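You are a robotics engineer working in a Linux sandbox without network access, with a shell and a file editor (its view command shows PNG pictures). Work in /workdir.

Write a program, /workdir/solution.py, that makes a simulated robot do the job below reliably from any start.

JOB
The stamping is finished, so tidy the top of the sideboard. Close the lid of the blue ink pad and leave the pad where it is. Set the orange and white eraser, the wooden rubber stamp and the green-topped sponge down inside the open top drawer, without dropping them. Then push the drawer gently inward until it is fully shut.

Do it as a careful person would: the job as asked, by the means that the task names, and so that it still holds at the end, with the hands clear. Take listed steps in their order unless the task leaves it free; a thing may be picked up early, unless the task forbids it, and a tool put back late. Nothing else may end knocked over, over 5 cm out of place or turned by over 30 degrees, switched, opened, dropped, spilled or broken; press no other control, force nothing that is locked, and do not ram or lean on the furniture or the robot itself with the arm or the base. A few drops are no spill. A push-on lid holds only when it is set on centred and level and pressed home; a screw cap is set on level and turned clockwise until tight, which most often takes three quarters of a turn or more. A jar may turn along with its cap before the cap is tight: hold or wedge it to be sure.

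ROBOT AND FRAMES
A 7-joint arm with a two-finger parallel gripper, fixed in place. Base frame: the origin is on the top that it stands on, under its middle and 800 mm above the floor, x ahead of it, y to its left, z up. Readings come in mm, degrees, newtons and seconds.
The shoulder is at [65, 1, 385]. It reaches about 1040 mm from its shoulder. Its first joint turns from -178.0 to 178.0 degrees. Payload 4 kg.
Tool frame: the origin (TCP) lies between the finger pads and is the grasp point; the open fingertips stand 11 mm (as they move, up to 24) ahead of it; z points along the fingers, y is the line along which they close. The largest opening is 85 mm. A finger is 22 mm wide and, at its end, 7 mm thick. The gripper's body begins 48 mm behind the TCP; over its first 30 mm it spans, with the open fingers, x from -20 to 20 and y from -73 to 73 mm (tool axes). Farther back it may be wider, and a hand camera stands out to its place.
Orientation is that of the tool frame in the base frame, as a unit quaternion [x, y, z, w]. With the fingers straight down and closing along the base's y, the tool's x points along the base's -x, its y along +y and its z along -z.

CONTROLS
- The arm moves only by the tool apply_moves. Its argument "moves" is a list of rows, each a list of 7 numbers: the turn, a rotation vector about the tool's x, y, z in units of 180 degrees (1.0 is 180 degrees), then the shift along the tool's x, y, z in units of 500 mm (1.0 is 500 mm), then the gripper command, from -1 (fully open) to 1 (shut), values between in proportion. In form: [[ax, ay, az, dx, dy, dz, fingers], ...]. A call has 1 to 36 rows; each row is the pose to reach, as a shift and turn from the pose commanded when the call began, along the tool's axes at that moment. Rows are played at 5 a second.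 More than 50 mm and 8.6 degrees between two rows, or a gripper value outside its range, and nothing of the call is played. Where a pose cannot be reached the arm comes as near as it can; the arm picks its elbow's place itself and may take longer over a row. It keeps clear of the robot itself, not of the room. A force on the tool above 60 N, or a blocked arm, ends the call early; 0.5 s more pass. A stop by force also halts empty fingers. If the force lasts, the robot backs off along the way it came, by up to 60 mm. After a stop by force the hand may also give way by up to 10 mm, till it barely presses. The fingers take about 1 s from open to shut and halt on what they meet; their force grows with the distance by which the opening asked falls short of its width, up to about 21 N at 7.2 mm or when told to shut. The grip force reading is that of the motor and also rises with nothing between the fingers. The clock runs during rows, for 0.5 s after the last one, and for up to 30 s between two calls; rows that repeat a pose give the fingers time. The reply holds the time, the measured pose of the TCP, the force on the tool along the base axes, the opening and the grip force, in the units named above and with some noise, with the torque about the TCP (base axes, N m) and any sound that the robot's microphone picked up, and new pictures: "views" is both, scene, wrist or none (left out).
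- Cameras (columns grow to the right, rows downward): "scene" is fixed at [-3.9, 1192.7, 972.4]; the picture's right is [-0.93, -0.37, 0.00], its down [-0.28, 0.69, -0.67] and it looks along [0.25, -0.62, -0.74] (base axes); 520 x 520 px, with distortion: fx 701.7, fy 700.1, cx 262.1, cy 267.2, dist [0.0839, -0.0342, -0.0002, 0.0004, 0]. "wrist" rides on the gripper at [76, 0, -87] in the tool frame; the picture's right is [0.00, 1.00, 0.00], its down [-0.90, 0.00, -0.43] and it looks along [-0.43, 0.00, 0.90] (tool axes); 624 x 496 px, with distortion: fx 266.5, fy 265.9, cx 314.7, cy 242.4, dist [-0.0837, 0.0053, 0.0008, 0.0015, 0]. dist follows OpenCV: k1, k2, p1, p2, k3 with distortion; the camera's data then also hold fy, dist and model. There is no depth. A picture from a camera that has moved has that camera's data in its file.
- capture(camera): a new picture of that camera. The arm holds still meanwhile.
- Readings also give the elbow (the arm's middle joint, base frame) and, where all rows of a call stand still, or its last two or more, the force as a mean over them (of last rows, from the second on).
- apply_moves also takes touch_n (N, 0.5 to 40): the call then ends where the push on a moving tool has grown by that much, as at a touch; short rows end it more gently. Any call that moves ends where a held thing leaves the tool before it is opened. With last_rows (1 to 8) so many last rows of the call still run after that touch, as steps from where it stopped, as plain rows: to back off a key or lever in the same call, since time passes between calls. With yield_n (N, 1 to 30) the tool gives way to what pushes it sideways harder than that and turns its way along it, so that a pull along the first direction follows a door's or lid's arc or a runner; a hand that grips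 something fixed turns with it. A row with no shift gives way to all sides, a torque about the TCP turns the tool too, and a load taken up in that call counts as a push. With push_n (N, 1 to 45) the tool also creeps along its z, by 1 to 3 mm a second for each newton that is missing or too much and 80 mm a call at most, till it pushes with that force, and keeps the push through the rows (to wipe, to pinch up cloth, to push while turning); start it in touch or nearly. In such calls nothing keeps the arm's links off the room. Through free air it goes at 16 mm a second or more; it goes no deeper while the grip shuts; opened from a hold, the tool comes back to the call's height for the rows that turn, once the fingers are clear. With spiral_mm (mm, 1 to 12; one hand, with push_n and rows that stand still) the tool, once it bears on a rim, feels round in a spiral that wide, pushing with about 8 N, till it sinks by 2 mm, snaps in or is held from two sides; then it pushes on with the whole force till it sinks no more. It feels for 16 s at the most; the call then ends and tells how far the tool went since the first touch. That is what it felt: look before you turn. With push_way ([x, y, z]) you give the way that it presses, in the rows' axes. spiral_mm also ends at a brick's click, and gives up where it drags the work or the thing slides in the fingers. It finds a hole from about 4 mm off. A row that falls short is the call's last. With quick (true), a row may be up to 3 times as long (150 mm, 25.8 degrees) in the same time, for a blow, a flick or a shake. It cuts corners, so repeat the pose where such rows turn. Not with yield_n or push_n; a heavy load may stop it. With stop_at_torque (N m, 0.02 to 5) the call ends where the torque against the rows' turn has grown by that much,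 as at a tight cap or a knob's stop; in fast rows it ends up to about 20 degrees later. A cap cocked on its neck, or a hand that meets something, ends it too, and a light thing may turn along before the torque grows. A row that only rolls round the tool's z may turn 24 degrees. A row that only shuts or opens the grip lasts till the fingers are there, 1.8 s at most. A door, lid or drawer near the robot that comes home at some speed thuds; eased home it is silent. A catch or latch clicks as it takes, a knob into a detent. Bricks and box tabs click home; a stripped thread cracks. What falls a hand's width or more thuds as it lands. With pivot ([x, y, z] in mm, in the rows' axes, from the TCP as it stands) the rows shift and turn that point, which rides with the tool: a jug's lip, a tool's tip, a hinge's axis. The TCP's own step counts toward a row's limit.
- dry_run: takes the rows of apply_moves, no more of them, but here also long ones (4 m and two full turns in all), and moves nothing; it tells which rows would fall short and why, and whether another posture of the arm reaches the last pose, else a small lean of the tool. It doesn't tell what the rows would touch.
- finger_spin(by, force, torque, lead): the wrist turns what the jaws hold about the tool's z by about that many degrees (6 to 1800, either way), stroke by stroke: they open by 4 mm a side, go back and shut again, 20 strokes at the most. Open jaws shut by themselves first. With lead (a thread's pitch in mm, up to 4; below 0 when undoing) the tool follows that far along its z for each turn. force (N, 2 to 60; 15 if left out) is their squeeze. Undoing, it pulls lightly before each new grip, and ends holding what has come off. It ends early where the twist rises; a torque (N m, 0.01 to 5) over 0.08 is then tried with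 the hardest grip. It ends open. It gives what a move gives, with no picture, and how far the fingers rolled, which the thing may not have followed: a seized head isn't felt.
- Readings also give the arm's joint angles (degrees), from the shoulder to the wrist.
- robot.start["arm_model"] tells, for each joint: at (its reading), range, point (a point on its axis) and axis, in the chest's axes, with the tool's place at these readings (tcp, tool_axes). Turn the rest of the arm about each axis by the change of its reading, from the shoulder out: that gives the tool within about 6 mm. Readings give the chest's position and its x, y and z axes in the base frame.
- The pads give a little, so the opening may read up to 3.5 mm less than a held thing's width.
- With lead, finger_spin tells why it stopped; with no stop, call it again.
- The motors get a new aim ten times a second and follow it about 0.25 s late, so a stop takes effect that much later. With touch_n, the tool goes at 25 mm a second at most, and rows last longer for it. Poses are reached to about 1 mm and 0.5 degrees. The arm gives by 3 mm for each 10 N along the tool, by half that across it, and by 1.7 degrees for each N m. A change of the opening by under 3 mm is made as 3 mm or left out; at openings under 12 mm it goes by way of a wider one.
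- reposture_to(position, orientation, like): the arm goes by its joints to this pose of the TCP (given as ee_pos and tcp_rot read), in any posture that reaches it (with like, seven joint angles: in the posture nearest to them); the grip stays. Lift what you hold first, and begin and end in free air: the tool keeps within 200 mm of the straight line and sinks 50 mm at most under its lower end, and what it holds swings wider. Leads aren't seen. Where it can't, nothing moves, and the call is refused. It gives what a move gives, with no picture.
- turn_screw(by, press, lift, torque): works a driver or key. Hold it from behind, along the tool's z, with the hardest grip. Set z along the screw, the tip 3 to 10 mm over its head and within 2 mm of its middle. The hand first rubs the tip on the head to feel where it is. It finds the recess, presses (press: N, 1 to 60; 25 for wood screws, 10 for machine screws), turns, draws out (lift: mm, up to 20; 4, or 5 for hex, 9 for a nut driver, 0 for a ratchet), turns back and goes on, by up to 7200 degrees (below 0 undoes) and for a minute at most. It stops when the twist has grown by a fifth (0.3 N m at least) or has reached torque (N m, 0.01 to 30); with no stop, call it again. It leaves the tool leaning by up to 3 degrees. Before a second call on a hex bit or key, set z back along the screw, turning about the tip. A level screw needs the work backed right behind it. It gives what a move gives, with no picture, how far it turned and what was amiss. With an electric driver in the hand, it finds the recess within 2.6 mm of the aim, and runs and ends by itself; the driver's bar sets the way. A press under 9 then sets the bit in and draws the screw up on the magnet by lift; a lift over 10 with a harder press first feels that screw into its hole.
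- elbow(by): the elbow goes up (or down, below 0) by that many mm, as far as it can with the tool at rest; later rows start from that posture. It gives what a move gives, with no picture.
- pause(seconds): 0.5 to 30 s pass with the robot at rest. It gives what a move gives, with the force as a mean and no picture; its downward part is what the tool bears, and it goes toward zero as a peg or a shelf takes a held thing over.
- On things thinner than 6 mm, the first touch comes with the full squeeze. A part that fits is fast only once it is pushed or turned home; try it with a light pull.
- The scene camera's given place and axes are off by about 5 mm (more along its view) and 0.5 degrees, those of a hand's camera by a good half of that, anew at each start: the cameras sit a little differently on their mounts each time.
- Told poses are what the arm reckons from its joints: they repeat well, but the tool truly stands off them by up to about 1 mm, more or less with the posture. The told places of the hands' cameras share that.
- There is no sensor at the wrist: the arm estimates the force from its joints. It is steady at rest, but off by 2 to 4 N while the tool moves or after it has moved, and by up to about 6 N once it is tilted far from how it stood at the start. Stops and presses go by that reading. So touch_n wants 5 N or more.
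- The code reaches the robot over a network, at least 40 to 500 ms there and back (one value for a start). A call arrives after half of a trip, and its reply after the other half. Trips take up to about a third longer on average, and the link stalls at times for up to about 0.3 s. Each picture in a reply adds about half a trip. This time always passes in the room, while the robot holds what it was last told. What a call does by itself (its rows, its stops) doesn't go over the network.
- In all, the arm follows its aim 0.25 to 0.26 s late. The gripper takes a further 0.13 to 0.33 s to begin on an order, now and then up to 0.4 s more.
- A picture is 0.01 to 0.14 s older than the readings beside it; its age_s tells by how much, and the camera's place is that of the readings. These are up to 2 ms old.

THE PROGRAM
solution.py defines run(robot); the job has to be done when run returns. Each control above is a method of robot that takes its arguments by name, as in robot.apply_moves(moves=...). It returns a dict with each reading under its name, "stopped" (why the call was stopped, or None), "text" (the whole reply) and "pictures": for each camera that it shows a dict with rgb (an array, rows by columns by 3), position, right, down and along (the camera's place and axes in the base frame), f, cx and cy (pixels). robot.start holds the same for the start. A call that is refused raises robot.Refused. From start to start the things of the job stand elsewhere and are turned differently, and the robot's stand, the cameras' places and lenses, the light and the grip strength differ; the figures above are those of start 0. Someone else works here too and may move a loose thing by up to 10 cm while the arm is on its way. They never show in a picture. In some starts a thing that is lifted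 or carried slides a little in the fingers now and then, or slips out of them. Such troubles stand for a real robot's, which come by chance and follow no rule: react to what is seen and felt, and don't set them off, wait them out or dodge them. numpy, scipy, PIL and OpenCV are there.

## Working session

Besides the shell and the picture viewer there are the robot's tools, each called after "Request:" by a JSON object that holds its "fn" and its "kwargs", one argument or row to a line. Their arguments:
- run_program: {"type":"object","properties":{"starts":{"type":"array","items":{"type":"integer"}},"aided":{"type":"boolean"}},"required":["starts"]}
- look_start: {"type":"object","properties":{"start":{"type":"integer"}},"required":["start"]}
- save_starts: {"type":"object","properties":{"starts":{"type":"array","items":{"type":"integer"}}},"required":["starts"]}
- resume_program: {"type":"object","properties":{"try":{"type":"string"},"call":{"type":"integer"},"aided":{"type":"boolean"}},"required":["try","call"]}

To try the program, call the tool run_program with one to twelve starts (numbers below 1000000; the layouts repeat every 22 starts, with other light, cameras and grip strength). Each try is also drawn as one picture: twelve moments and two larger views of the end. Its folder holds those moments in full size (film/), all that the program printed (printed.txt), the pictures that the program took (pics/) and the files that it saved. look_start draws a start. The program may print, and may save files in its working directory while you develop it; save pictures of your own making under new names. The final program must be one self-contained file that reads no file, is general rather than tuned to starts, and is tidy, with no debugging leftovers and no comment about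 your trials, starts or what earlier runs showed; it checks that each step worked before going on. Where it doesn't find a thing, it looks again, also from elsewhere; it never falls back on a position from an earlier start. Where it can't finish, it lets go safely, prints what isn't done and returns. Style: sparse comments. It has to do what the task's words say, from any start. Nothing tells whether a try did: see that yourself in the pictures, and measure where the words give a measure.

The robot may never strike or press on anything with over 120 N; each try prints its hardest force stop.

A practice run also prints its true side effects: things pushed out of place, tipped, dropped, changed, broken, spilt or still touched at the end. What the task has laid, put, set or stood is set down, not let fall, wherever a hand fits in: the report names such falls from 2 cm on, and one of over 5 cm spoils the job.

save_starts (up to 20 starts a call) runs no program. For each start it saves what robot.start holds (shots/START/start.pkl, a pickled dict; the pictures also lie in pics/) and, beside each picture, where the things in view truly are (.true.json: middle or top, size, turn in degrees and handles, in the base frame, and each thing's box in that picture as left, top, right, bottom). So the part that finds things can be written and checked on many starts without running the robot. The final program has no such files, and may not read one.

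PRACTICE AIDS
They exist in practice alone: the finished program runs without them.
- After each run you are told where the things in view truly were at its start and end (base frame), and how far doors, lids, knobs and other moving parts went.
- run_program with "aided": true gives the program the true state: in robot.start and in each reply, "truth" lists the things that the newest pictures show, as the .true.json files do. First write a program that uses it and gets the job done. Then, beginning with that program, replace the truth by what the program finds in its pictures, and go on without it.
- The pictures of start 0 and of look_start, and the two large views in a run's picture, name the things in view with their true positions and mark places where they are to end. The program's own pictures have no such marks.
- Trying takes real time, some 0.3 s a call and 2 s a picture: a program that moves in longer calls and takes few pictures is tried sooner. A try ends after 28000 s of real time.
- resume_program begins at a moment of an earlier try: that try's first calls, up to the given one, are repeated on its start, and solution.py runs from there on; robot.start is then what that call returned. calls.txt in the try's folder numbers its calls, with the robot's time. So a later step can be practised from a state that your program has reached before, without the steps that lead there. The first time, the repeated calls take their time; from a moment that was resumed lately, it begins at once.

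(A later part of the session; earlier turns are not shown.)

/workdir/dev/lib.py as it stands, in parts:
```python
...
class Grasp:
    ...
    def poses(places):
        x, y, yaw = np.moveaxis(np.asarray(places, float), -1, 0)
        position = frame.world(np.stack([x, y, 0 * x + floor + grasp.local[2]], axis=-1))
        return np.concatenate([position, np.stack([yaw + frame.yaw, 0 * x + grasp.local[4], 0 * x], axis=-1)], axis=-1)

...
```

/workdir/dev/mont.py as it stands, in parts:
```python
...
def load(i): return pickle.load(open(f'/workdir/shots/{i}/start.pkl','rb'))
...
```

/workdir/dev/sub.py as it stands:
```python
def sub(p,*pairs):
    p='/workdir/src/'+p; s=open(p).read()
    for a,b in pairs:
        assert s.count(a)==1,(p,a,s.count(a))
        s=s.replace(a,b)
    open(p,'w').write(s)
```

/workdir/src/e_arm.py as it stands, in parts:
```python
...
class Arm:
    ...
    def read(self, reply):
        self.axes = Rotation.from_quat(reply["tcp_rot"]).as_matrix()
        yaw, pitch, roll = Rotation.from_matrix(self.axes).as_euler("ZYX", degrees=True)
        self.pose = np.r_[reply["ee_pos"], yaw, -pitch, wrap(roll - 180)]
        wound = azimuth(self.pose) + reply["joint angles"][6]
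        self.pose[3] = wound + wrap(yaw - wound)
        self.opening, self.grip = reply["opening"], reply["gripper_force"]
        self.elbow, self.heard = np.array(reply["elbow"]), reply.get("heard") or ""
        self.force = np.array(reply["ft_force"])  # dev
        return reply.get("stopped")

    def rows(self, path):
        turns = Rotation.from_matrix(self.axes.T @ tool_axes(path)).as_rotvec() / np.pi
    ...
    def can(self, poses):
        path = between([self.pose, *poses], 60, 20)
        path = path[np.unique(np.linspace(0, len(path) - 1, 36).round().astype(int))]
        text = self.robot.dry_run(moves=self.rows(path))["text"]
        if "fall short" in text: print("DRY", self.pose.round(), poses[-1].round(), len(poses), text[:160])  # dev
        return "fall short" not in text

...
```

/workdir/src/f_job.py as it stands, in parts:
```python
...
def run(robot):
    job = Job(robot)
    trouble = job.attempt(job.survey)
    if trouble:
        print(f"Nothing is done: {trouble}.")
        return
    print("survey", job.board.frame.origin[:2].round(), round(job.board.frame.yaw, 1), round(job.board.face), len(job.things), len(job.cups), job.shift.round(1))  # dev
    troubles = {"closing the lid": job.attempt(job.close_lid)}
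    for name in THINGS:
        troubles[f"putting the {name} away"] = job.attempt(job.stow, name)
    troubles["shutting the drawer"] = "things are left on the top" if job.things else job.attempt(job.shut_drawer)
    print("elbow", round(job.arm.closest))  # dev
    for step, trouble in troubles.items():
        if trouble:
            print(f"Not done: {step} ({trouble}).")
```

```bash
cd /workdir; cat src/c_things.py
```

```text
# ---------------------------------------------------------------- what is in the room

class Rest:
    """One way in which a thing can lie, with its grips as (point, the tool's yaw, width)."""

    def __init__(self, parts, tipped=0.0, grips=None, firm=True):
        parts = [(colour, points @ turn("x", tipped).T) for colour, points in parts]
        corners = np.concatenate([points for _, points in parts])
        low, high = corners.min(axis=0), corners.max(axis=0)
        foot = np.r_[(low + high)[:2] / 2, low[2]]
        self.parts = [(colour, points - foot) for colour, points in parts]
        self.size = length, width, height = high - low
        self.firm = firm
        self.grips = grips or [((x, 0.0, height / 2), 0.0, width) for x in length * np.array([0, -0.15, 0.15, -0.29, 0.29])]
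        if not grips and length < 70:
            self.grips.append(((0.0, 0.0, height / 2), 90.0, length))


def eraser_parts(width, height):
    across = (-width / 2, width / 2)
    return [(None, block((-31, -28), across, (0, height))), ("orange", block((-28, 10), across, (0, height))),
            (None, block((10, 31), across, (0, height - 2))), ("white", block((10, 31), across, (height - 2, height)))]


SPONGE = [("yellow", rounded(90, 60, (0, 23), 4)), ("green", rounded(90, 60, (24, 32), 4))]
STAMP = [(None, rounded(58, 28, (0, 4), 2)), ("beech", rounded(60, 30, (4, 20), 2)),
         ("beech", drum(8, (20, 48))), ("beech", ball(16, 61))]

SEEN = 0.4

# For each thing: its telling colours, the height at which they show, and the ways it can lie.
THINGS = {
    "eraser": (("orange",), 8, [Rest(eraser_parts(22, 12)), Rest(eraser_parts(12, 22))]),
    "stamp": (("beech",), 35, [Rest(STAMP, 0, [((0.0, 0.0, 61.0), angle, 32.0) for angle in range(0, 180, 30)]),
                               Rest(STAMP, 90, [((0.0, 26.0, 18.0), 90.0, 61.0), ((0.0, -22.0, 16.0), 90.0, 32.0)])]),
    "sponge": (("green", "yellow"), 28, [Rest(SPONGE, tipped, firm=False) for tipped in (0, 90, 180)]),
}


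class Thing:
    def __init__(self, name, rest, frame, quality=1.0):
        self.name, self.rest, self.frame, self.quality = name, rest, frame, quality

    def parts(self):
        return [(colour, self.frame.world(points)) for colour, points in self.rest.parts]

    def solids(self):
        return [post(self.frame, *np.sort(points[:, :2], axis=0).T, points[:, 2].max()) for _, points in self.rest.parts]


def fit_thing(name, rest, views, starts, floor, steps=(8, 8, 16)):
    def paint(place, view):
        return far_first(Thing(name, rest, Frame(*place, floor)).parts(), view)

    place, quality = fit(views, paint, starts, steps)
    thing = Thing(name, rest, Frame(*place, floor))
    thing.quality = quality * explained(thing, views)
    return thing


def explained(thing, views):
    """The share of the thing's colours round it that its outline covers."""
    inside = around = 0
    for view in views:
        patch = np.logical_or.reduce([view.score(colour) > 0.5 for colour in THINGS[thing.name][0]])
        outline = np.zeros_like(view.clear)
        for _, points in thing.parts():
            view.fill(outline, points, 1)
        reach = int(12 * view.focal / np.linalg.norm(thing.frame.origin - view.position)) + 2
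        inside += np.count_nonzero(patch & (cv2.dilate(outline, np.ones((3, 3), np.uint8)) > 0))
        around += np.count_nonzero(patch & (cv2.dilate(outline, np.ones((2 * reach + 1,) * 2, np.uint8)) > 0))
    return inside / max(around, 1)


def find_thing(name, views, floor, allowed):
    """The best match for a thing that lies on a level floor where allowed(point) holds, or None."""
    colours, height, rests = THINGS[name]
    spots = []
    for view in views:
        for point in view.blobs(colours[0], floor + height, 100)[:6]:
            if allowed(point) and all(np.linalg.norm(point - spot) > 30 for spot in spots):
                spots.append(point)
    found = []
    for rest in rests:
        for spot in spots[:8]:
            thing = fit_thing(name, rest, views, [(*spot[:2], yaw) for yaw in range(0, 360, 45)], floor)
            thing.quality *= 1.0 if rest is rests[0] else 0.9
            found += [thing] if allowed(thing.frame.origin) else []
        if found and max(thing.quality for thing in found) > 0.75:
            break
    best = max(found, key=lambda thing: thing.quality, default=None)
    return best if best and best.quality > SEEN else None


def follow(thing, views):
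    """The thing fitted anew from where it was, or None if it is not there."""
    x, y, floor = thing.frame.origin
    seen = fit_thing(thing.name, thing.rest, views, [(x, y, thing.frame.yaw)], floor, (4, 4, 8))
    near = np.linalg.norm(seen.frame.origin - thing.frame.origin) < 14 and abs(seen.frame.yaw - thing.frame.yaw) < 20
    return seen if near and seen.quality > SEEN else None


class Pad:
    """The ink pad; its frame's y points from the hinge to the front."""

    def __init__(self, x, y, yaw, angle):
        self.frame, self.angle = Frame(x, y, yaw), angle
        self.hinge = np.array([0, -PAD_SIZE[1] / 2, HINGE_HEIGHT])

    def on_lid(self, points, angle=None):
        return self.frame.world(np.asarray(points) @ turn("x", self.angle if angle is None else angle).T + self.hinge)

    def parts(self, view):
        x, y = PAD_SIZE[0] / 2, PAD_SIZE[1] / 2
        body = [("black", self.frame.world(block((-x, x), (-y, y), (0, 9)))),
                ("felt", self.frame.world(block((4 - x, x - 4), (4 - y, y - 4), (9,))))]
        return body + [("black", self.on_lid(block((-x, x), (0, 2 * y), (0, LID_THICKNESS))))]

    def solids(self):
        parts = [self.frame.local(points) for _, points in self.parts(None)]
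        return [post(self.frame, *np.sort(points[:, :2], axis=0).T, points[:, 2].max()) for points in parts]


def fit_pad(views, starts, steps=(8, 8, 12, 12)):
    place, quality = fit(views, lambda place, view: Pad(*place).parts(view), starts, steps)
    return Pad(*place), quality


def find_pad(views, allowed):
    spots = [point for view in views for point in view.blobs("felt", 9, 1500)[:2] if allowed(point)]
    starts = [(*spot[:2], yaw, 100) for spot in spots for yaw in range(0, 360, 30)]
    if not starts:
        return None
    pad, quality = fit_pad(views, starts)
    return pad if quality > 0.55 else None


class Sideboard:
    def __init__(self, x, y, yaw, pulled):
        self.place, self.frame, self.face = (x, y, yaw, pulled), Frame(x, y, yaw), SHUT_FACE + pulled

    def parts(self, view):
        wall = INSIDE_HALF + 19
        box = block((-wall, wall), (max(self.face - 290, -90), self.face - 14), (DRAWER_FLOOR, DRAWER_RIM))
        front = block((-FRONT_HALF, FRONT_HALF), (self.face - FRONT_THICKNESS, self.face), (DRAWER_FLOOR - 15, FRONT_TOP))
        rails = [("lining", block((side * (INSIDE_HALF + 2), side * (INSIDE_HALF + 10)), (0, self.face - FRONT_THICKNESS),
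                                  (DRAWER_RIM, RAIL_TOP - 4))) for side in (1, -1)]
        parts = [*rails, ("lining", box), ("wood", front)]
        if self.frame.local(view.position)[1] < self.face - FRONT_THICKNESS:
            parts.reverse()
        parts += [(None, block((-400, 400), (-300, 0), (-TOP_THICKNESS, 0))),
                  ("wood", block((-160, 160), (-25, 0), (-TOP_THICKNESS, 0)))]
        return [(colour, self.frame.world(points)) for colour, points in parts]

    def solids(self):
        inner, outside = self.face + INSIDE_FRONT, (-FRONT_HALF, FRONT_HALF)
        return [post(self.frame, (-FAR, FAR), (-FAR, 0), 0),
                post(self.frame, outside, (self.face - FRONT_THICKNESS, self.face), FRONT_TOP),
                post(self.frame, outside, (inner, self.face), DRAWER_RIM),
                post(self.frame, (INSIDE_HALF, FRONT_HALF), (0, self.face), RAIL_TOP),
                post(self.frame, (-FRONT_HALF, -INSIDE_HALF), (0, self.face), RAIL_TOP)]

    def wall(self):
        return post(self.frame, (-FAR, FAR), (-FAR, -TOP_DEPTH), FAR)

    def setting(self, view):
        """From -1 to 1: whether there is wood where the top should be, and none on the floor before the drawer."""
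        top = block(range(-300, 201, 25), range(-380, -10, 25), (0,))
        floor = block(range(-600, 601, 60), self.face + np.arange(60, 600, 60), (ROOM_FLOOR,))
        means = []
        for points in (top, floor):
            pixels = view.pixels(self.frame.world(points))[None]
            means.append(sample(view.score("wood"), pixels).sum() / max(sample(view.clear, pixels).sum(), 5))
        return (means[0] - means[1]) / 2

    def on_top(self, point, margin=0.0):
        x, y, _ = self.frame.local(point)
        return -TOP_DEPTH - margin < y < margin and abs(x) < 700

    def in_drawer(self, point):
        x, y, _ = self.frame.local(point)
        return abs(x) < INSIDE_HALF and INSIDE_BACK < y - self.face < INSIDE_FRONT


def fit_sideboard(views, starts, steps):
    place, quality = fit(views, lambda place, view: Sideboard(*place).parts(view), starts, steps, 5)
    return Sideboard(*place), quality


def find_sideboards(view):
    """Places where the open drawer may be, the likeliest first: a light lining between the top and a front."""
    found = []
    spots = [spot for spot in view.blobs("lining", DRAWER_RIM - 30, 6000) if 320 < np.hypot(*spot[:2]) < 1000]
    for spot, side in itertools.product(spots[:4], (1, -1)):
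        frames = [Frame(*Frame(*spot[:2], yaw).world((0, -60, 0))[:2], yaw) for yaw in range(0, 360, 6)]
        bases = [frame.local((0, 0, 0)) for frame in frames]
        starts = [(*frame.origin[:2], frame.yaw, 200) for frame, base in zip(frames, bases)
                  if -TOP_DEPTH < base[1] < 0 < side * base[0]]
        if starts:
            board, quality = fit_sideboard([view], starts, (30, 30, 6, 0))
            found += [(quality + board.setting(view), board)] if board.on_top((0, 0, 0)) else []
    return [board for rank, board in sorted(found, key=lambda item: -item[0]) if rank > 0.7]


def find_cups(views, board):
    """Solids for mugs and glasses, from the rings of their rims."""
    grid = board.frame.world(lattice(np.arange(-560, 560, 2.0), np.arange(-TOP_DEPTH - 20, 20, 2.0), CUP_HEIGHT))
    x, y, _ = np.moveaxis(lattice(np.arange(-48, 49, 2.0), np.arange(-48, 49, 2.0), 0), -1, 0)
    ring, angle = np.exp(-((np.hypot(x, y) - CUP_RADIUS) / 2.5) ** 2), np.arctan2(y, x)
    ring /= ring.sum()
    votes = seen = 0
    for view in views:
        gx, gy, clear = view.flattened(grid)
        weight = clear / (gx ** 2 + gy ** 2 + 0.02 ** 2)
        votes += cv2.filter2D((gx ** 2 - gy ** 2) * weight, -1, ring * np.cos(2 * angle))
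        votes += cv2.filter2D(2 * gx * gy * weight, -1, ring * np.sin(2 * angle))
        seen += cv2.filter2D(clear.astype(np.float32), -1, ring)
    score = votes / np.maximum(seen, 1.0)
    cups = []
    while score.max() > (0.44 if len(views) > 1 else 0.56):
        middle = grid[np.unravel_index(score.argmax(), score.shape)]
        score[np.linalg.norm(grid - middle, axis=-1) < 1.8 * CUP_RADIUS] = 0
        cups.append(cup_solids(middle, views))
    return cups


def cup_solids(middle, views):
    body, handle = drum(CUP_RADIUS + 4, (0, CUP_HEIGHT + 3), 16), block((60, 70), (-5, 5), (30, 70))
    frames = [Frame(*middle[:2], yaw) for yaw in range(0, 360, 6)]
    scores = [sum(view.match([("blue", frame.world(handle)), (None, frame.world(body))])[0] for view in views)
              for frame in frames]
    frame = frames[np.argmax(scores)]
    solids = [post(frame, (0,), (0,), CUP_HEIGHT + 3, CUP_RADIUS + 3)]
    return solids + ([post(frame, (0, 64), (0,), CUP_HEIGHT - 8, 9)] if max(scores) > 10 else [])


def find_scale(views, board):
    length, width, height = SCALE_SIZE

    def paint(place, view):
        return [("glossy white", Frame(*place).world(rounded(length, width, (height,), 10)))]

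    spots = [spot for view in views for spot in view.blobs("glossy white", height, 6000)[:2] if board.on_top(spot)]
    if not spots:
        return []
    place, quality = fit(views, paint, [(*spot[:2], yaw) for spot in spots for yaw in range(0, 180, 45)], (20, 20, 12))
    return [post(Frame(*place), (-length / 2, length / 2), (-width / 2, width / 2), height + 5)] if quality > 0.5 else []


def find_contents(view, board):
    """Solids for what lies on the drawer's floor: raised things, and flat yellow ones."""
    xs, ys = np.arange(14 - INSIDE_HALF, INSIDE_HALF - 14), np.arange(-10, board.face + INSIDE_FRONT - 20)
    grid = board.frame.world(lattice(xs, ys, DRAWER_FLOOR + 5))
    gx, gy, _ = view.flattened(grid)
    flat = (sample(view.score("yellow"), view.pixels(grid)) > 0).astype(np.uint8)
    flat = cv2.morphologyEx(flat, cv2.MORPH_CLOSE, np.ones((21, 21), np.uint8))
    raised = (np.hypot(gx, gy) > 0.027) & (cv2.dilate(flat, np.ones((11, 11), np.uint8)) == 0)
    raised = cv2.morphologyEx(raised.astype(np.uint8), cv2.MORPH_CLOSE, np.ones((15, 15), np.uint8))

    def solids(mask, height, halo):
        outlines, _ = cv2.findContours(mask, cv2.RETR_EXTERNAL, cv2.CHAIN_APPROX_SIMPLE)
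        boxes = [cv2.minAreaRect(outline) for outline in outlines if cv2.contourArea(outline) > 120]
        return [post(Frame(*board.frame.world((xs[0] + x, ys[0] + y, 0))[:2], board.frame.yaw + yaw),
                     (halo - length / 2, length / 2 - halo), (halo - width / 2, width / 2 - halo), DRAWER_FLOOR + height)
                for (x, y), (length, width), yaw in boxes]

    return solids(raised, 20, 3), solids(flat, 20, 0)
```

```bash
cd /workdir; cat runs/017_start124/printed.txt | cut -c1-260 | head -40; wc -l runs/017_start124/*.txt; ls runs/017_start124; cat dev/util.py dev/t24.py dev/sub.py dev/m.py
```

```text
survey [229. 476.] 44.8 210 3 2 [-0.2 -0.8 -3.2]
pad 110 0.84 [-0.8  0.8]
pad 110 0.87 [ 0.  -0.4]
lid True -0.4
pad -12 0.96 [0.8 0.8]
eraser q 0.94 0.91 [-0.5 -0.5] p 22.0 sk 20 w 22
eraser grip 22.1 40.3
down [ -0. 119.] 48 23.2 22.1 40.6
eraser in drawer [ 10. 131.] 0.85
stamp q 0.86 0.86 [-0.2  0.2] p 0.0 sk 0 w 32
stamp grip 31.2 41.1
DRY [284. 385. 107. 123.   0.   0.] [ 97. 520. 107. -48.   0.   0.] 3 would fall short: row 7, 8, 9, 10, 11 (row 7: joint 7 at its end (1 is at the shoulder); short by 16.0 mm and 12.0 degrees; another posture of the arm reaches t
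DRY [284. 385. 107. 123.   0.   0.] [ 97. 520. 107. -48.   0.   0.] 4 would fall short: row 9, 10, 11, 12, 13, 14 (row 9: joint 7 at its end (1 is at the shoulder); short by 2.0 mm and 5.0 degrees; another posture of the arm reach
DRY [284. 385. 107. 123.   0.   0.] [ 97. 520. 107. -48.   0.   0.] 4 would fall short: row 7, 8, 9, 10, 11, 12, 13 (row 7: joint 7 at its end (1 is at the shoulder); short by 8.0 mm and 9.0 degrees; another posture of the arm rea
DRY [284. 385. 107. 123.   0.   0.] [ 97. 520. 107. -48.   0.   0.] 5 would fall short: row 10, 11, 12, 13, 14, 15, 16 (row 10: joint 7 at its end (1 is at the shoulder); short by 2.0 mm and 20.0 degrees; another posture of the ar
DRY [284. 385. 107. 123.   0.   0.] [ 97. 520. 107. -48.   0.   0.] 4 would fall short: row 9, 10, 11, 12, 13, 14 (row 9: joint 7 at its end (1 is at the shoulder); short by 2.0 mm and 3.0 degrees; another posture of the arm reach
DRY [284. 385. 107. 123.   0.   0.] [ 97. 520. 107. -48.   0.   0.] 3 would fall short: row 7, 8, 9, 10, 11 (row 7: joint 7 at its end (1 is at the shoulder); short by 16.0 mm and 12.0 degrees; another posture of the arm reaches t
DRY [284. 385. 107. 123.   0.   0.] [ 97. 520. 107. -48.   0.   0.] 4 would fall short: row 9, 10, 11, 12, 13, 14 (row 9: joint 7 at its end (1 is at the shoulder); short by 2.0 mm and 5.0 degrees; another posture of the arm reach
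DRY [284. 385. 107. 123.   0.   0.] [ 97. 520. 107. -48.   0.   0.] 4 would fall short: row 7, 8, 9, 10, 11, 12, 13 (row 7: joint 7 at its end (1 is at the shoulder); short by 8.0 mm and 9.0 degrees; another posture of the arm rea
DRY [284. 385. 107. 123.   0.   0.] [ 97. 520. 107. -48.   0.   0.] 5 would fall short: row 10, 11, 12, 13, 14, 15, 16 (row 10: joint 7 at its end (1 is at the shoulder); short by 2.0 mm and 20.0 degrees; another posture of the ar
DRY [284. 385. 107. 123.   0.   0.] [ 97. 520. 107. -48.   0.   0.] 4 would fall short: row 9, 10, 11, 12, 13, 14 (row 9: joint 7 at its end (1 is at the shoulder); short by 2.0 mm and 3.0 degrees; another posture of the arm reach
SETBACK stow stamp no clear way was found [284. 385. 107. 123.   0.   0.] 31.2
DRY [284. 385. 107. 123.   0.   0.] [ 97. 520. 107. -48.   0.   0.] 3 would fall short: row 7, 8, 9, 10, 11 (row 7: joint 7 at its end (1 is at the shoulder); short by 16.0 mm and 12.0 degrees; another posture of the arm reaches t
DRY [284. 385. 107. 123.   0.   0.] [ 97. 520. 107. -48.   0.   0.] 4 would fall short: row 9, 10, 11, 12, 13, 14 (row 9: joint 7 at its end (1 is at the shoulder); short by 2.0 mm and 5.0 degrees; another posture of the arm reach
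DRY [284. 385. 107. 123.   0.   0.] [ 97. 520. 107. -48.   0.   0.] 4 would fall short: row 7, 8, 9, 10, 11, 12, 13 (row 7: joint 7 at its end (1 is at the shoulder); short by 8.0 mm and 9.0 degrees; another posture of the arm rea
DRY [284. 385. 107. 123.   0.   0.] [ 97. 520. 107. -48.   0.   0.] 5 would fall short: row 10, 11, 12, 13, 14, 15, 16 (row 10: joint 7 at its end (1 is at the shoulder); short by 0.0 mm and 21.0 degrees; another posture of the ar
DRY [284. 385. 107. 123.   0.   0.] [ 97. 520. 107. -48.   0.   0.] 4 would fall short: row 9, 10, 11, 12, 13, 14 (row 9: joint 7 at its end (1 is at the shoulder); short by 2.0 mm and 3.0 degrees; another posture of the arm reach
DRY [284. 385. 107. 123.   0.   0.] [ 97. 520. 107. -48.   0.   0.] 3 would fall short: row 7, 8, 9, 10, 11 (row 7: joint 7 at its end (1 is at the shoulder); short by 16.0 mm and 12.0 degrees; another posture of the arm reaches t
DRY [284. 385. 107. 123.   0.   0.] [ 97. 520. 107. -48.   0.   0.] 4 would fall short: row 9, 10, 11, 12, 13, 14 (row 9: joint 7 at its end (1 is at the shoulder); short by 2.0 mm and 5.0 degrees; another posture of the arm reach
DRY [284. 385. 107. 123.   0.   0.] [ 97. 520. 107. -48.   0.   0.] 4 would fall short: row 7, 8, 9, 10, 11, 12, 13 (row 7: joint 7 at its end (1 is at the shoulder); short by 8.0 mm and 9.0 degrees; another posture of the arm rea
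DRY [284. 385. 107. 123.   0.   0.] [ 97. 520. 107. -48.   0.   0.] 5 would fall short: row 10, 11, 12, 13, 14, 15, 16 (row 10: joint 7 at its end (1 is at the shoulder); short by 0.0 mm and 21.0 degrees; another posture of the ar
DRY [284. 385. 107. 123.   0.   0.] [ 97. 520. 107. -48.   0.   0.] 4 would fall short: row 9, 10, 11, 12, 13, 14 (row 9: joint 7 at its end (1 is at the shoulder); short by 2.0 mm and 3.0 degrees; another posture of the arm reach
SETBACK stow stamp no clear way was found [284. 385. 107. 123.   0.   0.] 31.2
DRY [284. 385. 107. 123.   0.   0.] [ 97. 520. 107. -48.   0.   0.] 3 would fall short: row 7, 8, 9, 10, 11 (row 7: joint 7 at its end (1 is at the shoulder); short by 16.0 mm and 12.0 degrees; another posture of the arm reaches t
DRY [284. 385. 107. 123.   0.   0.] [ 97. 520. 107. -48.   0.   0.] 4 would fall short: row 9, 10, 11, 12, 13, 14 (row 9: joint 7 at its end (1 is at the shoulder); short by 2.0 mm and 5.0 degrees; another posture of the arm reach
DRY [284. 385. 107. 123.   0.   0.] [ 97. 520. 107. -48.   0.   0.] 4 would fall short: row 7, 8, 9, 10, 11, 12, 13 (row 7: joint 7 at its end (1 is at the shoulder); short by 8.0 mm and 9.0 degrees; another posture of the arm rea
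DRY [284. 385. 107. 123.   0.   0.] [ 97. 520. 107. -48.   0.   0.] 5 would fall short: row 10, 11, 12, 13, 14, 15, 16 (row 10: joint 7 at its end (1 is at the shoulder); short by 0.0 mm and 21.0 degrees; another posture of the ar
DRY [284. 385. 107. 123.   0.   0.] [ 97. 520. 107. -48.   0.   0.] 4 would fall short: row 9, 10, 11, 12, 13, 14 (row 9: joint 7 at its end (1 is at the shoulder); short by 2.0 mm and 3.0 degrees; another posture of the arm reach
DRY [284. 385. 107. 123.   0.   0.] [ 97. 520. 107. -48.   0.   0.] 3 would fall short: row 7, 8, 9, 10, 11 (row 7: joint 7 at its end (1 is at the shoulder); short by 16.0 mm and 12.0 degrees; another posture of the arm reaches t
DRY [284. 385. 107. 123.   0.   0.] [ 97. 520. 107. -48.   0.   0.] 4 would fall short: row 9, 10, 11, 12, 13, 14 (row 9: joint 7 at its end (1 is at the shoulder); short by 2.0 mm and 5.0 degrees; another posture of the arm reach
  215 runs/017_start124/calls.txt
   80 runs/017_start124/printed.txt
  295 total
calls.txt
film
film.png
pics
printed.txt
solution.py
from lib import *
from data import *
from mont import mont
def toolpose(st, pic):
    p0=st['pictures']['wrist']; A0=np.array([p0[k] for k in ('right','down','along')]); R0=Rotation.from_quat(st['tcp_rot']).as_matrix()
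    A=np.array([pic[k] for k in ('right','down','along')])
    R=A.T@A0@R0
    return np.array(pic['position'])-R@[76,0,-86.7], R
def wview(st,pic,white,shift=(0,0,0),w=85,zoom=1):
    p,R=toolpose(st,pic)
    return View(pic,white,shift,[q@R.T+p for q in finger_parts(w)]+ROBOT_OUTLINE,zoom)
def W(d,n): return L(d,n)['pictures']['wrist']
def outline(im,view,parts,col=(0,255,0),k=1,corner=(0,0)):
    for _,P in parts:
        h=cv2.convexHull(np.round(((view.pixels(P)-corner+.5)*k-.5)*8).astype(np.int32)); cv2.polylines(im,[h],True,col,1,cv2.LINE_AA,3)
def classmap(v):
    COL=dict(wood=(90,40,30),lining=(160,160,160),black=(60,0,80),white=(255,255,255),beech=(255,200,120),orange=(255,90,0),green=(0,200,0),blue=(0,200,255),felt=(70,70,255),yellow=(255,255,0))
    im=np.zeros_like(v.rgb)
    for k,c in COL.items(): im[v.score(k)>0]=c
    im[v.clear==0]=v.rgb[v.clear==0]//2+40
    return im
import json
def P(run,n,c='wrist'):
    d=glob.glob(f'/workdir/runs/*{run}')[-1]
    j=json.load(open(f'{d}/pics/{n:03d}_{c}.json')); j['rgb']=cv2.imread(f'{d}/pics/{n:03d}_{c}.png')[...,::-1].copy(); return j
def pv(run,n,white=None,shift=(0,0,0),w=85,zoom=1):
    p0=P(run,0); pic=P(run,n); A0=np.array([p0[k] for k in ('right','down','along')]); A=np.array([pic[k] for k in ('right','down','along')])
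    R=A.T@A0@np.diag([-1.,1,-1]); p=np.array(pic['position'])-R@CAMERA
    v=View(pic,white or white_point(pic['rgb']),shift,[q@R.T+p for q in finger_parts(w)]+ROBOT_OUTLINE,zoom); v.tool=(p,R); return v
def pics(run): return sorted(int(os.path.basename(f)[:3]) for f in glob.glob(glob.glob(f'/workdir/runs/*{run}')[-1]+'/pics/*wrist.png'))
from t20 import *
ims=[]
for run in sys.argv[1:]:
    n=pics(run)[1:5]
    white=white_point(P(run,n[0])['rgb'])
    vs=[pv(run,k,white) for k in n]
    sh=mount_shift(vs,[v.tool for v in vs])
    singles=[mount_shift([v],[v.tool]).round(1).tolist() for v in vs]
    T=truth(int(run.split('start')[1])%22)
    d=T['top sideboard drawer inside']; yaw=d['yaw']+180
    c=d['top']; F=Frame(c[0],c[1],yaw); F=Frame(*F.world((0,-20,0))[:2],yaw)
    vs=[pv(run,k,white,sh) for k in n]
    print(run,'shift',sh.round(1),singles)
    for v in vs[:2]:
        b,q=fit_sideboard([v],[(*F.origin[:2],F.yaw,220)],(10,6,2,8))
        print('   single',F.local(b.frame.origin)[:2].round(1),round(b.frame.yaw-F.yaw,2),round(b.face),round(q,2))
    def paint(place, view):
        view.aim(sh, place[4:]); return Sideboard(*place[:4]).parts(view)
    for off in ((0,0),(-12,0),(12,5)):
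        pl,q=fit(vs[:2],paint,[(*F.world((*off,0))[:2],F.yaw,220,0,0)],(8,8,2,8,1,1),5)
        print('   joint',F.local((*pl[:2],0))[:2].round(1),round(pl[2]-F.yaw,2),round(pl[3]),pl[4:].round(2),round(q,4))
    if run==sys.argv[1]:
        for v in vs[:2]:
            v.aim(sh,(0,0)); im=v.rgb.copy(); outline(im,v,Sideboard(*F.origin[:2],F.yaw,220).parts(v)); ims+=[im,classmap(v)]
mont(ims,2,'/workdir/view/a.png')
def sub(p,*pairs):
    p='/workdir/src/'+p; s=open(p).read()
    for a,b in pairs:
        assert s.count(a)==1,(p,a,s.count(a))
        s=s.replace(a,b)
    open(p,'w').write(s)
import sys, cv2, numpy as np
from mont import mont
# m.py out cols files...
ims=[cv2.imread(f)[...,::-1].copy() for f in sys.argv[3:]]
for i,f in zip(ims,sys.argv[3:]): cv2.putText(i,'/'.join(f.split('/')[-3:]).replace('/pics','')[:-4],(3,14),0,0.45,(255,255,0),1)
mont(ims,int(sys.argv[2]),'/workdir/view/'+sys.argv[1]+'.png')
```

```bash
cd /workdir; grep -v dry_run runs/017_start124/calls.txt | cut -c1-220 | sed -n 40,125p; grep -h "^down" runs/017*/printed.txt
```

```text
46 59.8 s apply_moves
47 60.9 s apply_moves
48 61.9 s apply_moves
49 62.7 s apply_moves
50 62.8 s capture
51 64.5 s apply_moves
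52 66.3 s apply_moves
53 71.5 s apply_moves
54 74.5 s apply_moves
55 76.3 s apply_moves
56 78.7 s apply_moves
58 80.2 s apply_moves
59 81.4 s apply_moves
60 82.6 s apply_moves
61 83.6 s apply_moves
62 83.7 s capture
63 86.6 s apply_moves
65 88.4 s apply_moves
66 89.8 s apply_moves
67 91.5 s elbow
68 92.7 s apply_moves
69 93.6 s elbow
70 94.6 s apply_moves
71 95.5 s elbow
72 96.5 s apply_moves
73 97.5 s apply_moves
74 98.5 s apply_moves
75 99.5 s apply_moves
76 100.7 s apply_moves
77 101.6 s elbow
78 102.8 s apply_moves
79 104.3 s apply_moves
80 105.7 s apply_moves
81 105.8 s capture
82 108.0 s apply_moves
83 109.8 s apply_moves
84 109.9 s capture
85 113.3 s apply_moves
86 115.3 s apply_moves
87 117.1 s apply_moves
89 120.4 s apply_moves
90 122.8 s apply_moves
91 124.0 s elbow
92 126.2 s apply_moves
93 127.1 s elbow
94 129.7 s apply_moves
95 139.8 s apply_moves
96 142.0 s apply_moves
97 143.3 s apply_moves
98 144.9 s apply_moves
99 146.7 s apply_moves
100 149.7 s apply_moves
101 151.7 s apply_moves
103 154.9 s apply_moves
104 155.0 s capture
105 157.8 s apply_moves
107 161.2 s apply_moves
108 162.7 s elbow
109 163.5 s apply_moves
110 164.4 s elbow
111 164.5 s capture
112 166.4 s apply_moves
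113 168.0 s apply_moves
114 168.1 s capture
115 171.7 s apply_moves
116 173.7 s apply_moves
117 175.5 s apply_moves
128 177.7 s pause
129 178.9 s elbow
140 181.1 s pause
151 183.2 s pause
162 185.3 s pause
173 187.5 s pause
175 189.4 s apply_moves
176 190.3 s elbow
177 191.4 s apply_moves
178 196.2 s apply_moves
179 198.0 s apply_moves
180 200.0 s apply_moves
181 201.0 s apply_moves
182 203.0 s apply_moves
184 205.5 s apply_moves
185 206.6 s elbow
186 209.0 s apply_moves
187 210.2 s elbow
188 211.0 s apply_moves
down [ -6. 131.] -90 -0.2 22.0 43.6
down [-63. 124.] -93 -0.6 31.2 43.3
down [69. 81.] 48 2.5 45.2 7.9
down [-105.   50.] 90 0.2 22.1 22.0
down [-15. 136.] -117 -0.6 30.7 22.1
down [84. 81.] 54 4.5 45.4 7.3
down [ -0. 119.] 48 23.2 22.1 40.6
down [ -26. -102.] 78 0.5 31.2 40.9
down [66. 76.] 54 2.2 45.1 7.9
down [ -0. 132.] -93 -0.2 22.0 42.9
down [-54. 124.] -63 0.1 31.0 43.0
down [69. 76.] 54 4.2 44.6 7.7
down [-150.   91.] 0 0.6 61.9 30.2
down [-27. 122.] -66 -0.6 30.8 30.5
down [75. 81.] 48 4.6 44.5 7.9
down [ -0. 133.] -90 -0.3 22.1 26.9
down [-51. 125.] -90 -0.5 31.4 26.8
down [75. 81.] 48 3.8 46.1 7.7
down [-138.   48.] 42 -0.4 22.0 21.5
down [-27. 122.] -93 0.3 31.3 21.1
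down [75. 81.] 48 2.8 46.1 7.4
down [  0. 133.] -96 -0.5 22.1 43.1
down [-54. 125.] -63 -0.0 30.9 42.8
down [72. 81.] 48 4.2 44.7 8.2
down [  6. 132.] -90 -0.7 22.1 35.6
down [-45. 124.] -90 -0.7 31.3 36.1
down [81. 81.] 48 2.5 44.5 8.1
down [  0. 133.] -90 -0.9 22.0 35.6
down [-54. 125.] -63 0.2 30.8 35.7
down [75. 81.] 48 3.0 45.2 8.0
down [  0. 132.] -90 -0.7 21.9 29.8
down [-54. 124.] -93 -0.2 31.3 30.2
down [75. 81.] 48 2.6 45.6 7.8
```

View /workdir/runs/017_start124/film.png

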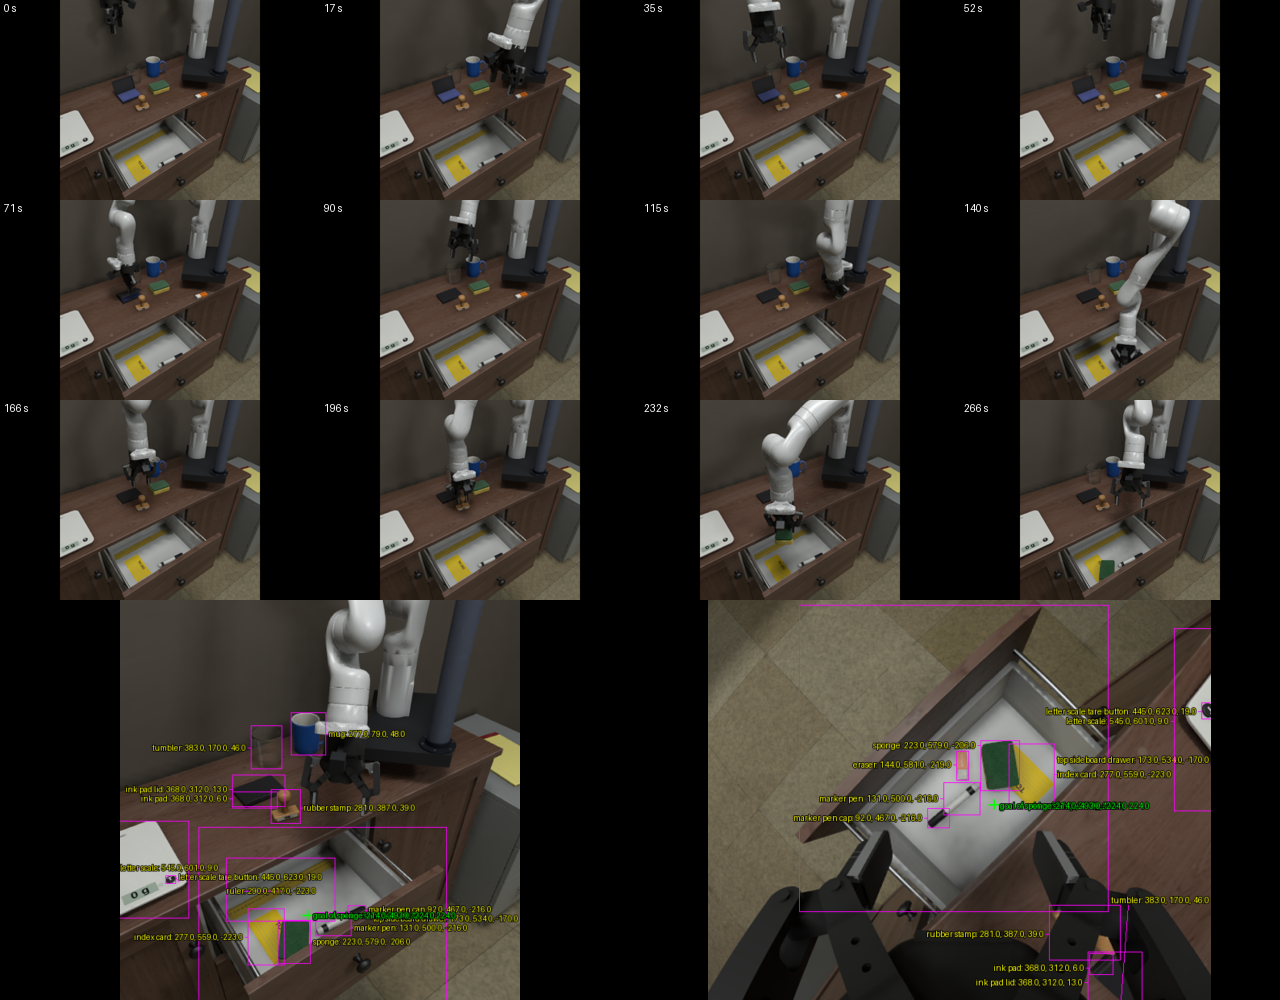

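```bash
cd /workdir/dev; python - <<'E'
from sub import sub
sub('f_job.py',('round(job.arm.closest))','round(float(job.arm.closest)))'))
sub('e_arm.py',('''        self.force = np.array(reply["ft_force"])  # dev
''','''        self.force = np.array(reply["ft_force"])  # dev
        open("trace.txt", "a").write(f"{reply['time']:.1f} {self.pose.round().tolist()} q {np.round(reply['joint angles']).tolist()} f {self.force.tolist()} o {self.opening} {self.grip} {self.heard} {str(reply.get('stopped'))[:70]}\\n".replace(".0,", ",").replace(".0]", "]"))  # dev
'''),
('''        if "fall short" in text: print("DRY", self.pose.round(), poses[-1].round(), len(poses), text[:160])  # dev
''','''        if "fall short" in text: open("trace.txt", "a").write(f"DRY {self.pose.round()} {poses[-1].round()} {len(poses)} {text[:300]}\\n")  # dev
'''))
E
cd ..; ./build.sh; cat build.sh; python - <<'E'
import pickle,json
s=pickle.load(open('/workdir/shots/0/start.pkl','rb'))
print(json.dumps(s['arm_model'])[:1500]); print(s.keys())
E
```

```text
#!/bin/bash
cd /workdir; cat src/[a-z]_*.py > dev/lib.py
case "$1" in
  lib) ;;
  final) grep -v '# dev$' dev/lib.py > solution.py;;
  *) cp dev/lib.py solution.py;;
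esac
python3 -m py_compile dev/lib.py solution.py
{"at": [95.36, 27.68, -13.75, 89.2, 7.06, 63.95, 69.32], "range": [[-175.0, 175.0], [-126.0, 126.0], [-175.0, 175.0], [2.0, 145.0], [-175.0, 175.0], [-117.0, 117.0], [-175.0, 175.0]], "point": [[60.0, 0.0, -128.3], [65.4, 0.5, 0.0], [62.6, 98.4, 186.3], [47.4, 193.8, 373.4], [-24.8, 367.1, 282.6], [-58.7, 456.0, 236.1], [-58.8, 456.0, 68.7]], "axis": [[0.0, 0.0, 1.0], [-0.9956, -0.0934, 0.0], [0.0434, -0.4625, -0.8856], [-0.9474, -0.3004, 0.1104], [0.3176, -0.8406, 0.4388], [-0.9354, -0.3535, -0.0001], [0.0001, -0.0004, 1.0]], "slides": [false, false, false, false, false, false, false], "tcp": [-58.8, 456.1, -73.4], "tool_axes": [[-1.0, -0.0004, 0.0001], [-0.0004, 1.0, 0.0004], [-0.0001, 0.0004, -1.0]]}
dict_keys(['stopped', 'text', 'time', 'ee_pos', 'tcp_rot', 'ft_force', 'torque', 'opening', 'gripper_force', 'joint angles', 'elbow', 'chest position', 'chest axes', 'pictures', 'arm_model'])
```

Request:
{"fn": "run_program", "kwargs": {
  "starts": [124]
}}

```text
start 124: the program ran to its end; ended at 265 s after 212 calls; force stops 0; side effects: none; picture: runs/018_start124/film.png
truly, at the start (base frame, mm): ink pad lid middle [407.0, 274.0, 40.0], turned to 110.2 degrees (shut 0.0, open 180.0); eraser middle [13.0, 245.0, 6.0], turned 37.0 degrees; top sideboard drawer inside top [214.0, 493.0, -224.0], turned -135.0 degrees; rubber stamp middle [282.0, 388.0, 39.0], turned -147.0 degrees; sponge middle [233.0, 228.0, 16.0]; top sideboard drawer middle [173.0, 534.0, -170.0], slid to 220.0 (shut 0.0, open 308.0); tumbler middle [383.0, 170.0, 46.0], turned -135.0 degrees; mug middle [277.0, 79.0, 48.0], turned -165.0 degrees; ink pad middle [368.0, 312.0, 6.0], turned 135.0 degrees
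truly, at the end (base frame, mm): ink pad lid middle [368.0, 312.0, 13.0], turned to -0.0 degrees (shut 0.0, open 180.0); eraser middle [146.0, 585.0, -219.0], turned -93.0 degrees; top sideboard drawer inside top [214.0, 493.0, -224.0], turned -135.0 degrees; rubber stamp middle [282.0, 388.0, 39.0], turned -147.0 degrees; sponge middle [224.0, 584.0, -206.0]; top sideboard drawer middle [173.0, 534.0, -170.0], slid to 220.0 (shut 0.0, open 308.0); ink pad middle [368.0, 312.0, 6.0], turned 135.0 degrees; marker pen middle [131.0, 500.0, -216.0], turned -50.0 degrees; marker pen cap middle [92.0, 467.0, -216.0], turned -50.0 degrees; letter scale tare button middle [445.0, 623.0, 19.0], slid to -0.0 (shut 0.0, open 2.0); index card middle [279.0, 560.0, -223.0], turned 134.0 degrees; ruler middle [290.0, 417.0, -223.0], turned -135.0 degrees; tumbler middle [383.0, 170.0, 46.0], turned -135.0 degrees; letter scale middle [545.0, 601.0, 9.0], turned -135.0 degrees; mug middle [277.0, 79.0, 48.0], turned -165.0 degrees
truly, parts that move: ink pad lid turns from 0 (shut) to 180 (open) degrees: 110.2 at the start, -0 to 110.2 on the way, -0 at the end; top sideboard drawer slides from 0 (shut) to 308 (open) mm: 220 at the start, 220 to 220 on the way, 220 at the end; letter scale tare button slides from 0 (shut) to 2 (open) mm: -0 at the start, -0 to -0 on the way, -0 at the end; middle sideboard drawer slides from 0 (shut) to 308 (open) mm: 0 at the start, 0 to 0 on the way, 0 at the end; right sideboard door turns from 0 (shut) to 108 (open) degrees: 0 at the start, 0 to 0 on the way, 0 at the end; left sideboard door turns from 0 (shut) to 108 (open) degrees: 0 at the start, 0 to 0 on the way, 0 at the end
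survey [228. 475.] 44.7 209 3 2 [-0.1 -0.9 -3.2]
pad 110 0.85 [-0.8  1.1]
pad 110 0.86 [ 0.  -0.8]
lid True -0.5
pad -14 0.97 [0.4 0. ]
eraser q 0.94 0.91 [-0.5 -0.2] p 22.0 sk 20 w 22
eraser grip 22.1 41.0
down [  3. 121.] 42 18.6 22.1 40.4
eraser in drawer [ 16. 134.] 0.85
stamp q 0.87 0.86 [0. 0.] p 0.0 sk 0 w 32
stamp grip 31.2 40.8
SETBACK stow stamp no clear way was found [283. 385. 106. 123.  -0.  -0.] 31.2
SETBACK stow stamp no clear way was found [283. 385. 106. 123.  -0.  -0.] 31.2
SETBACK stow stamp no clear way was found [283. 385. 106. 123.  -0.  -0.] 31.2
SETBACK stow stamp no clear way was found [283. 385. 106. 123.  -0.  -0.] 31.2
SETBACK stow stamp no clear way was found [283. 385. 106. 123.  -0.  -0.] 31.2
down [ -25. -103.] 78 -0.2 31.2 40.6
sponge q 0.96 0.96 [ 1. -1.] p 0.0 sk 0 w 60
sponge grip 45.1 7.9
down [72. 81.] 48 2.8 45.1 7.6
sponge in drawer [71. 78.] 0.75
elbow 63
Not done: putting the stamp away (no clear way was found).
Not done: shutting the drawer (things are left on the top).
```

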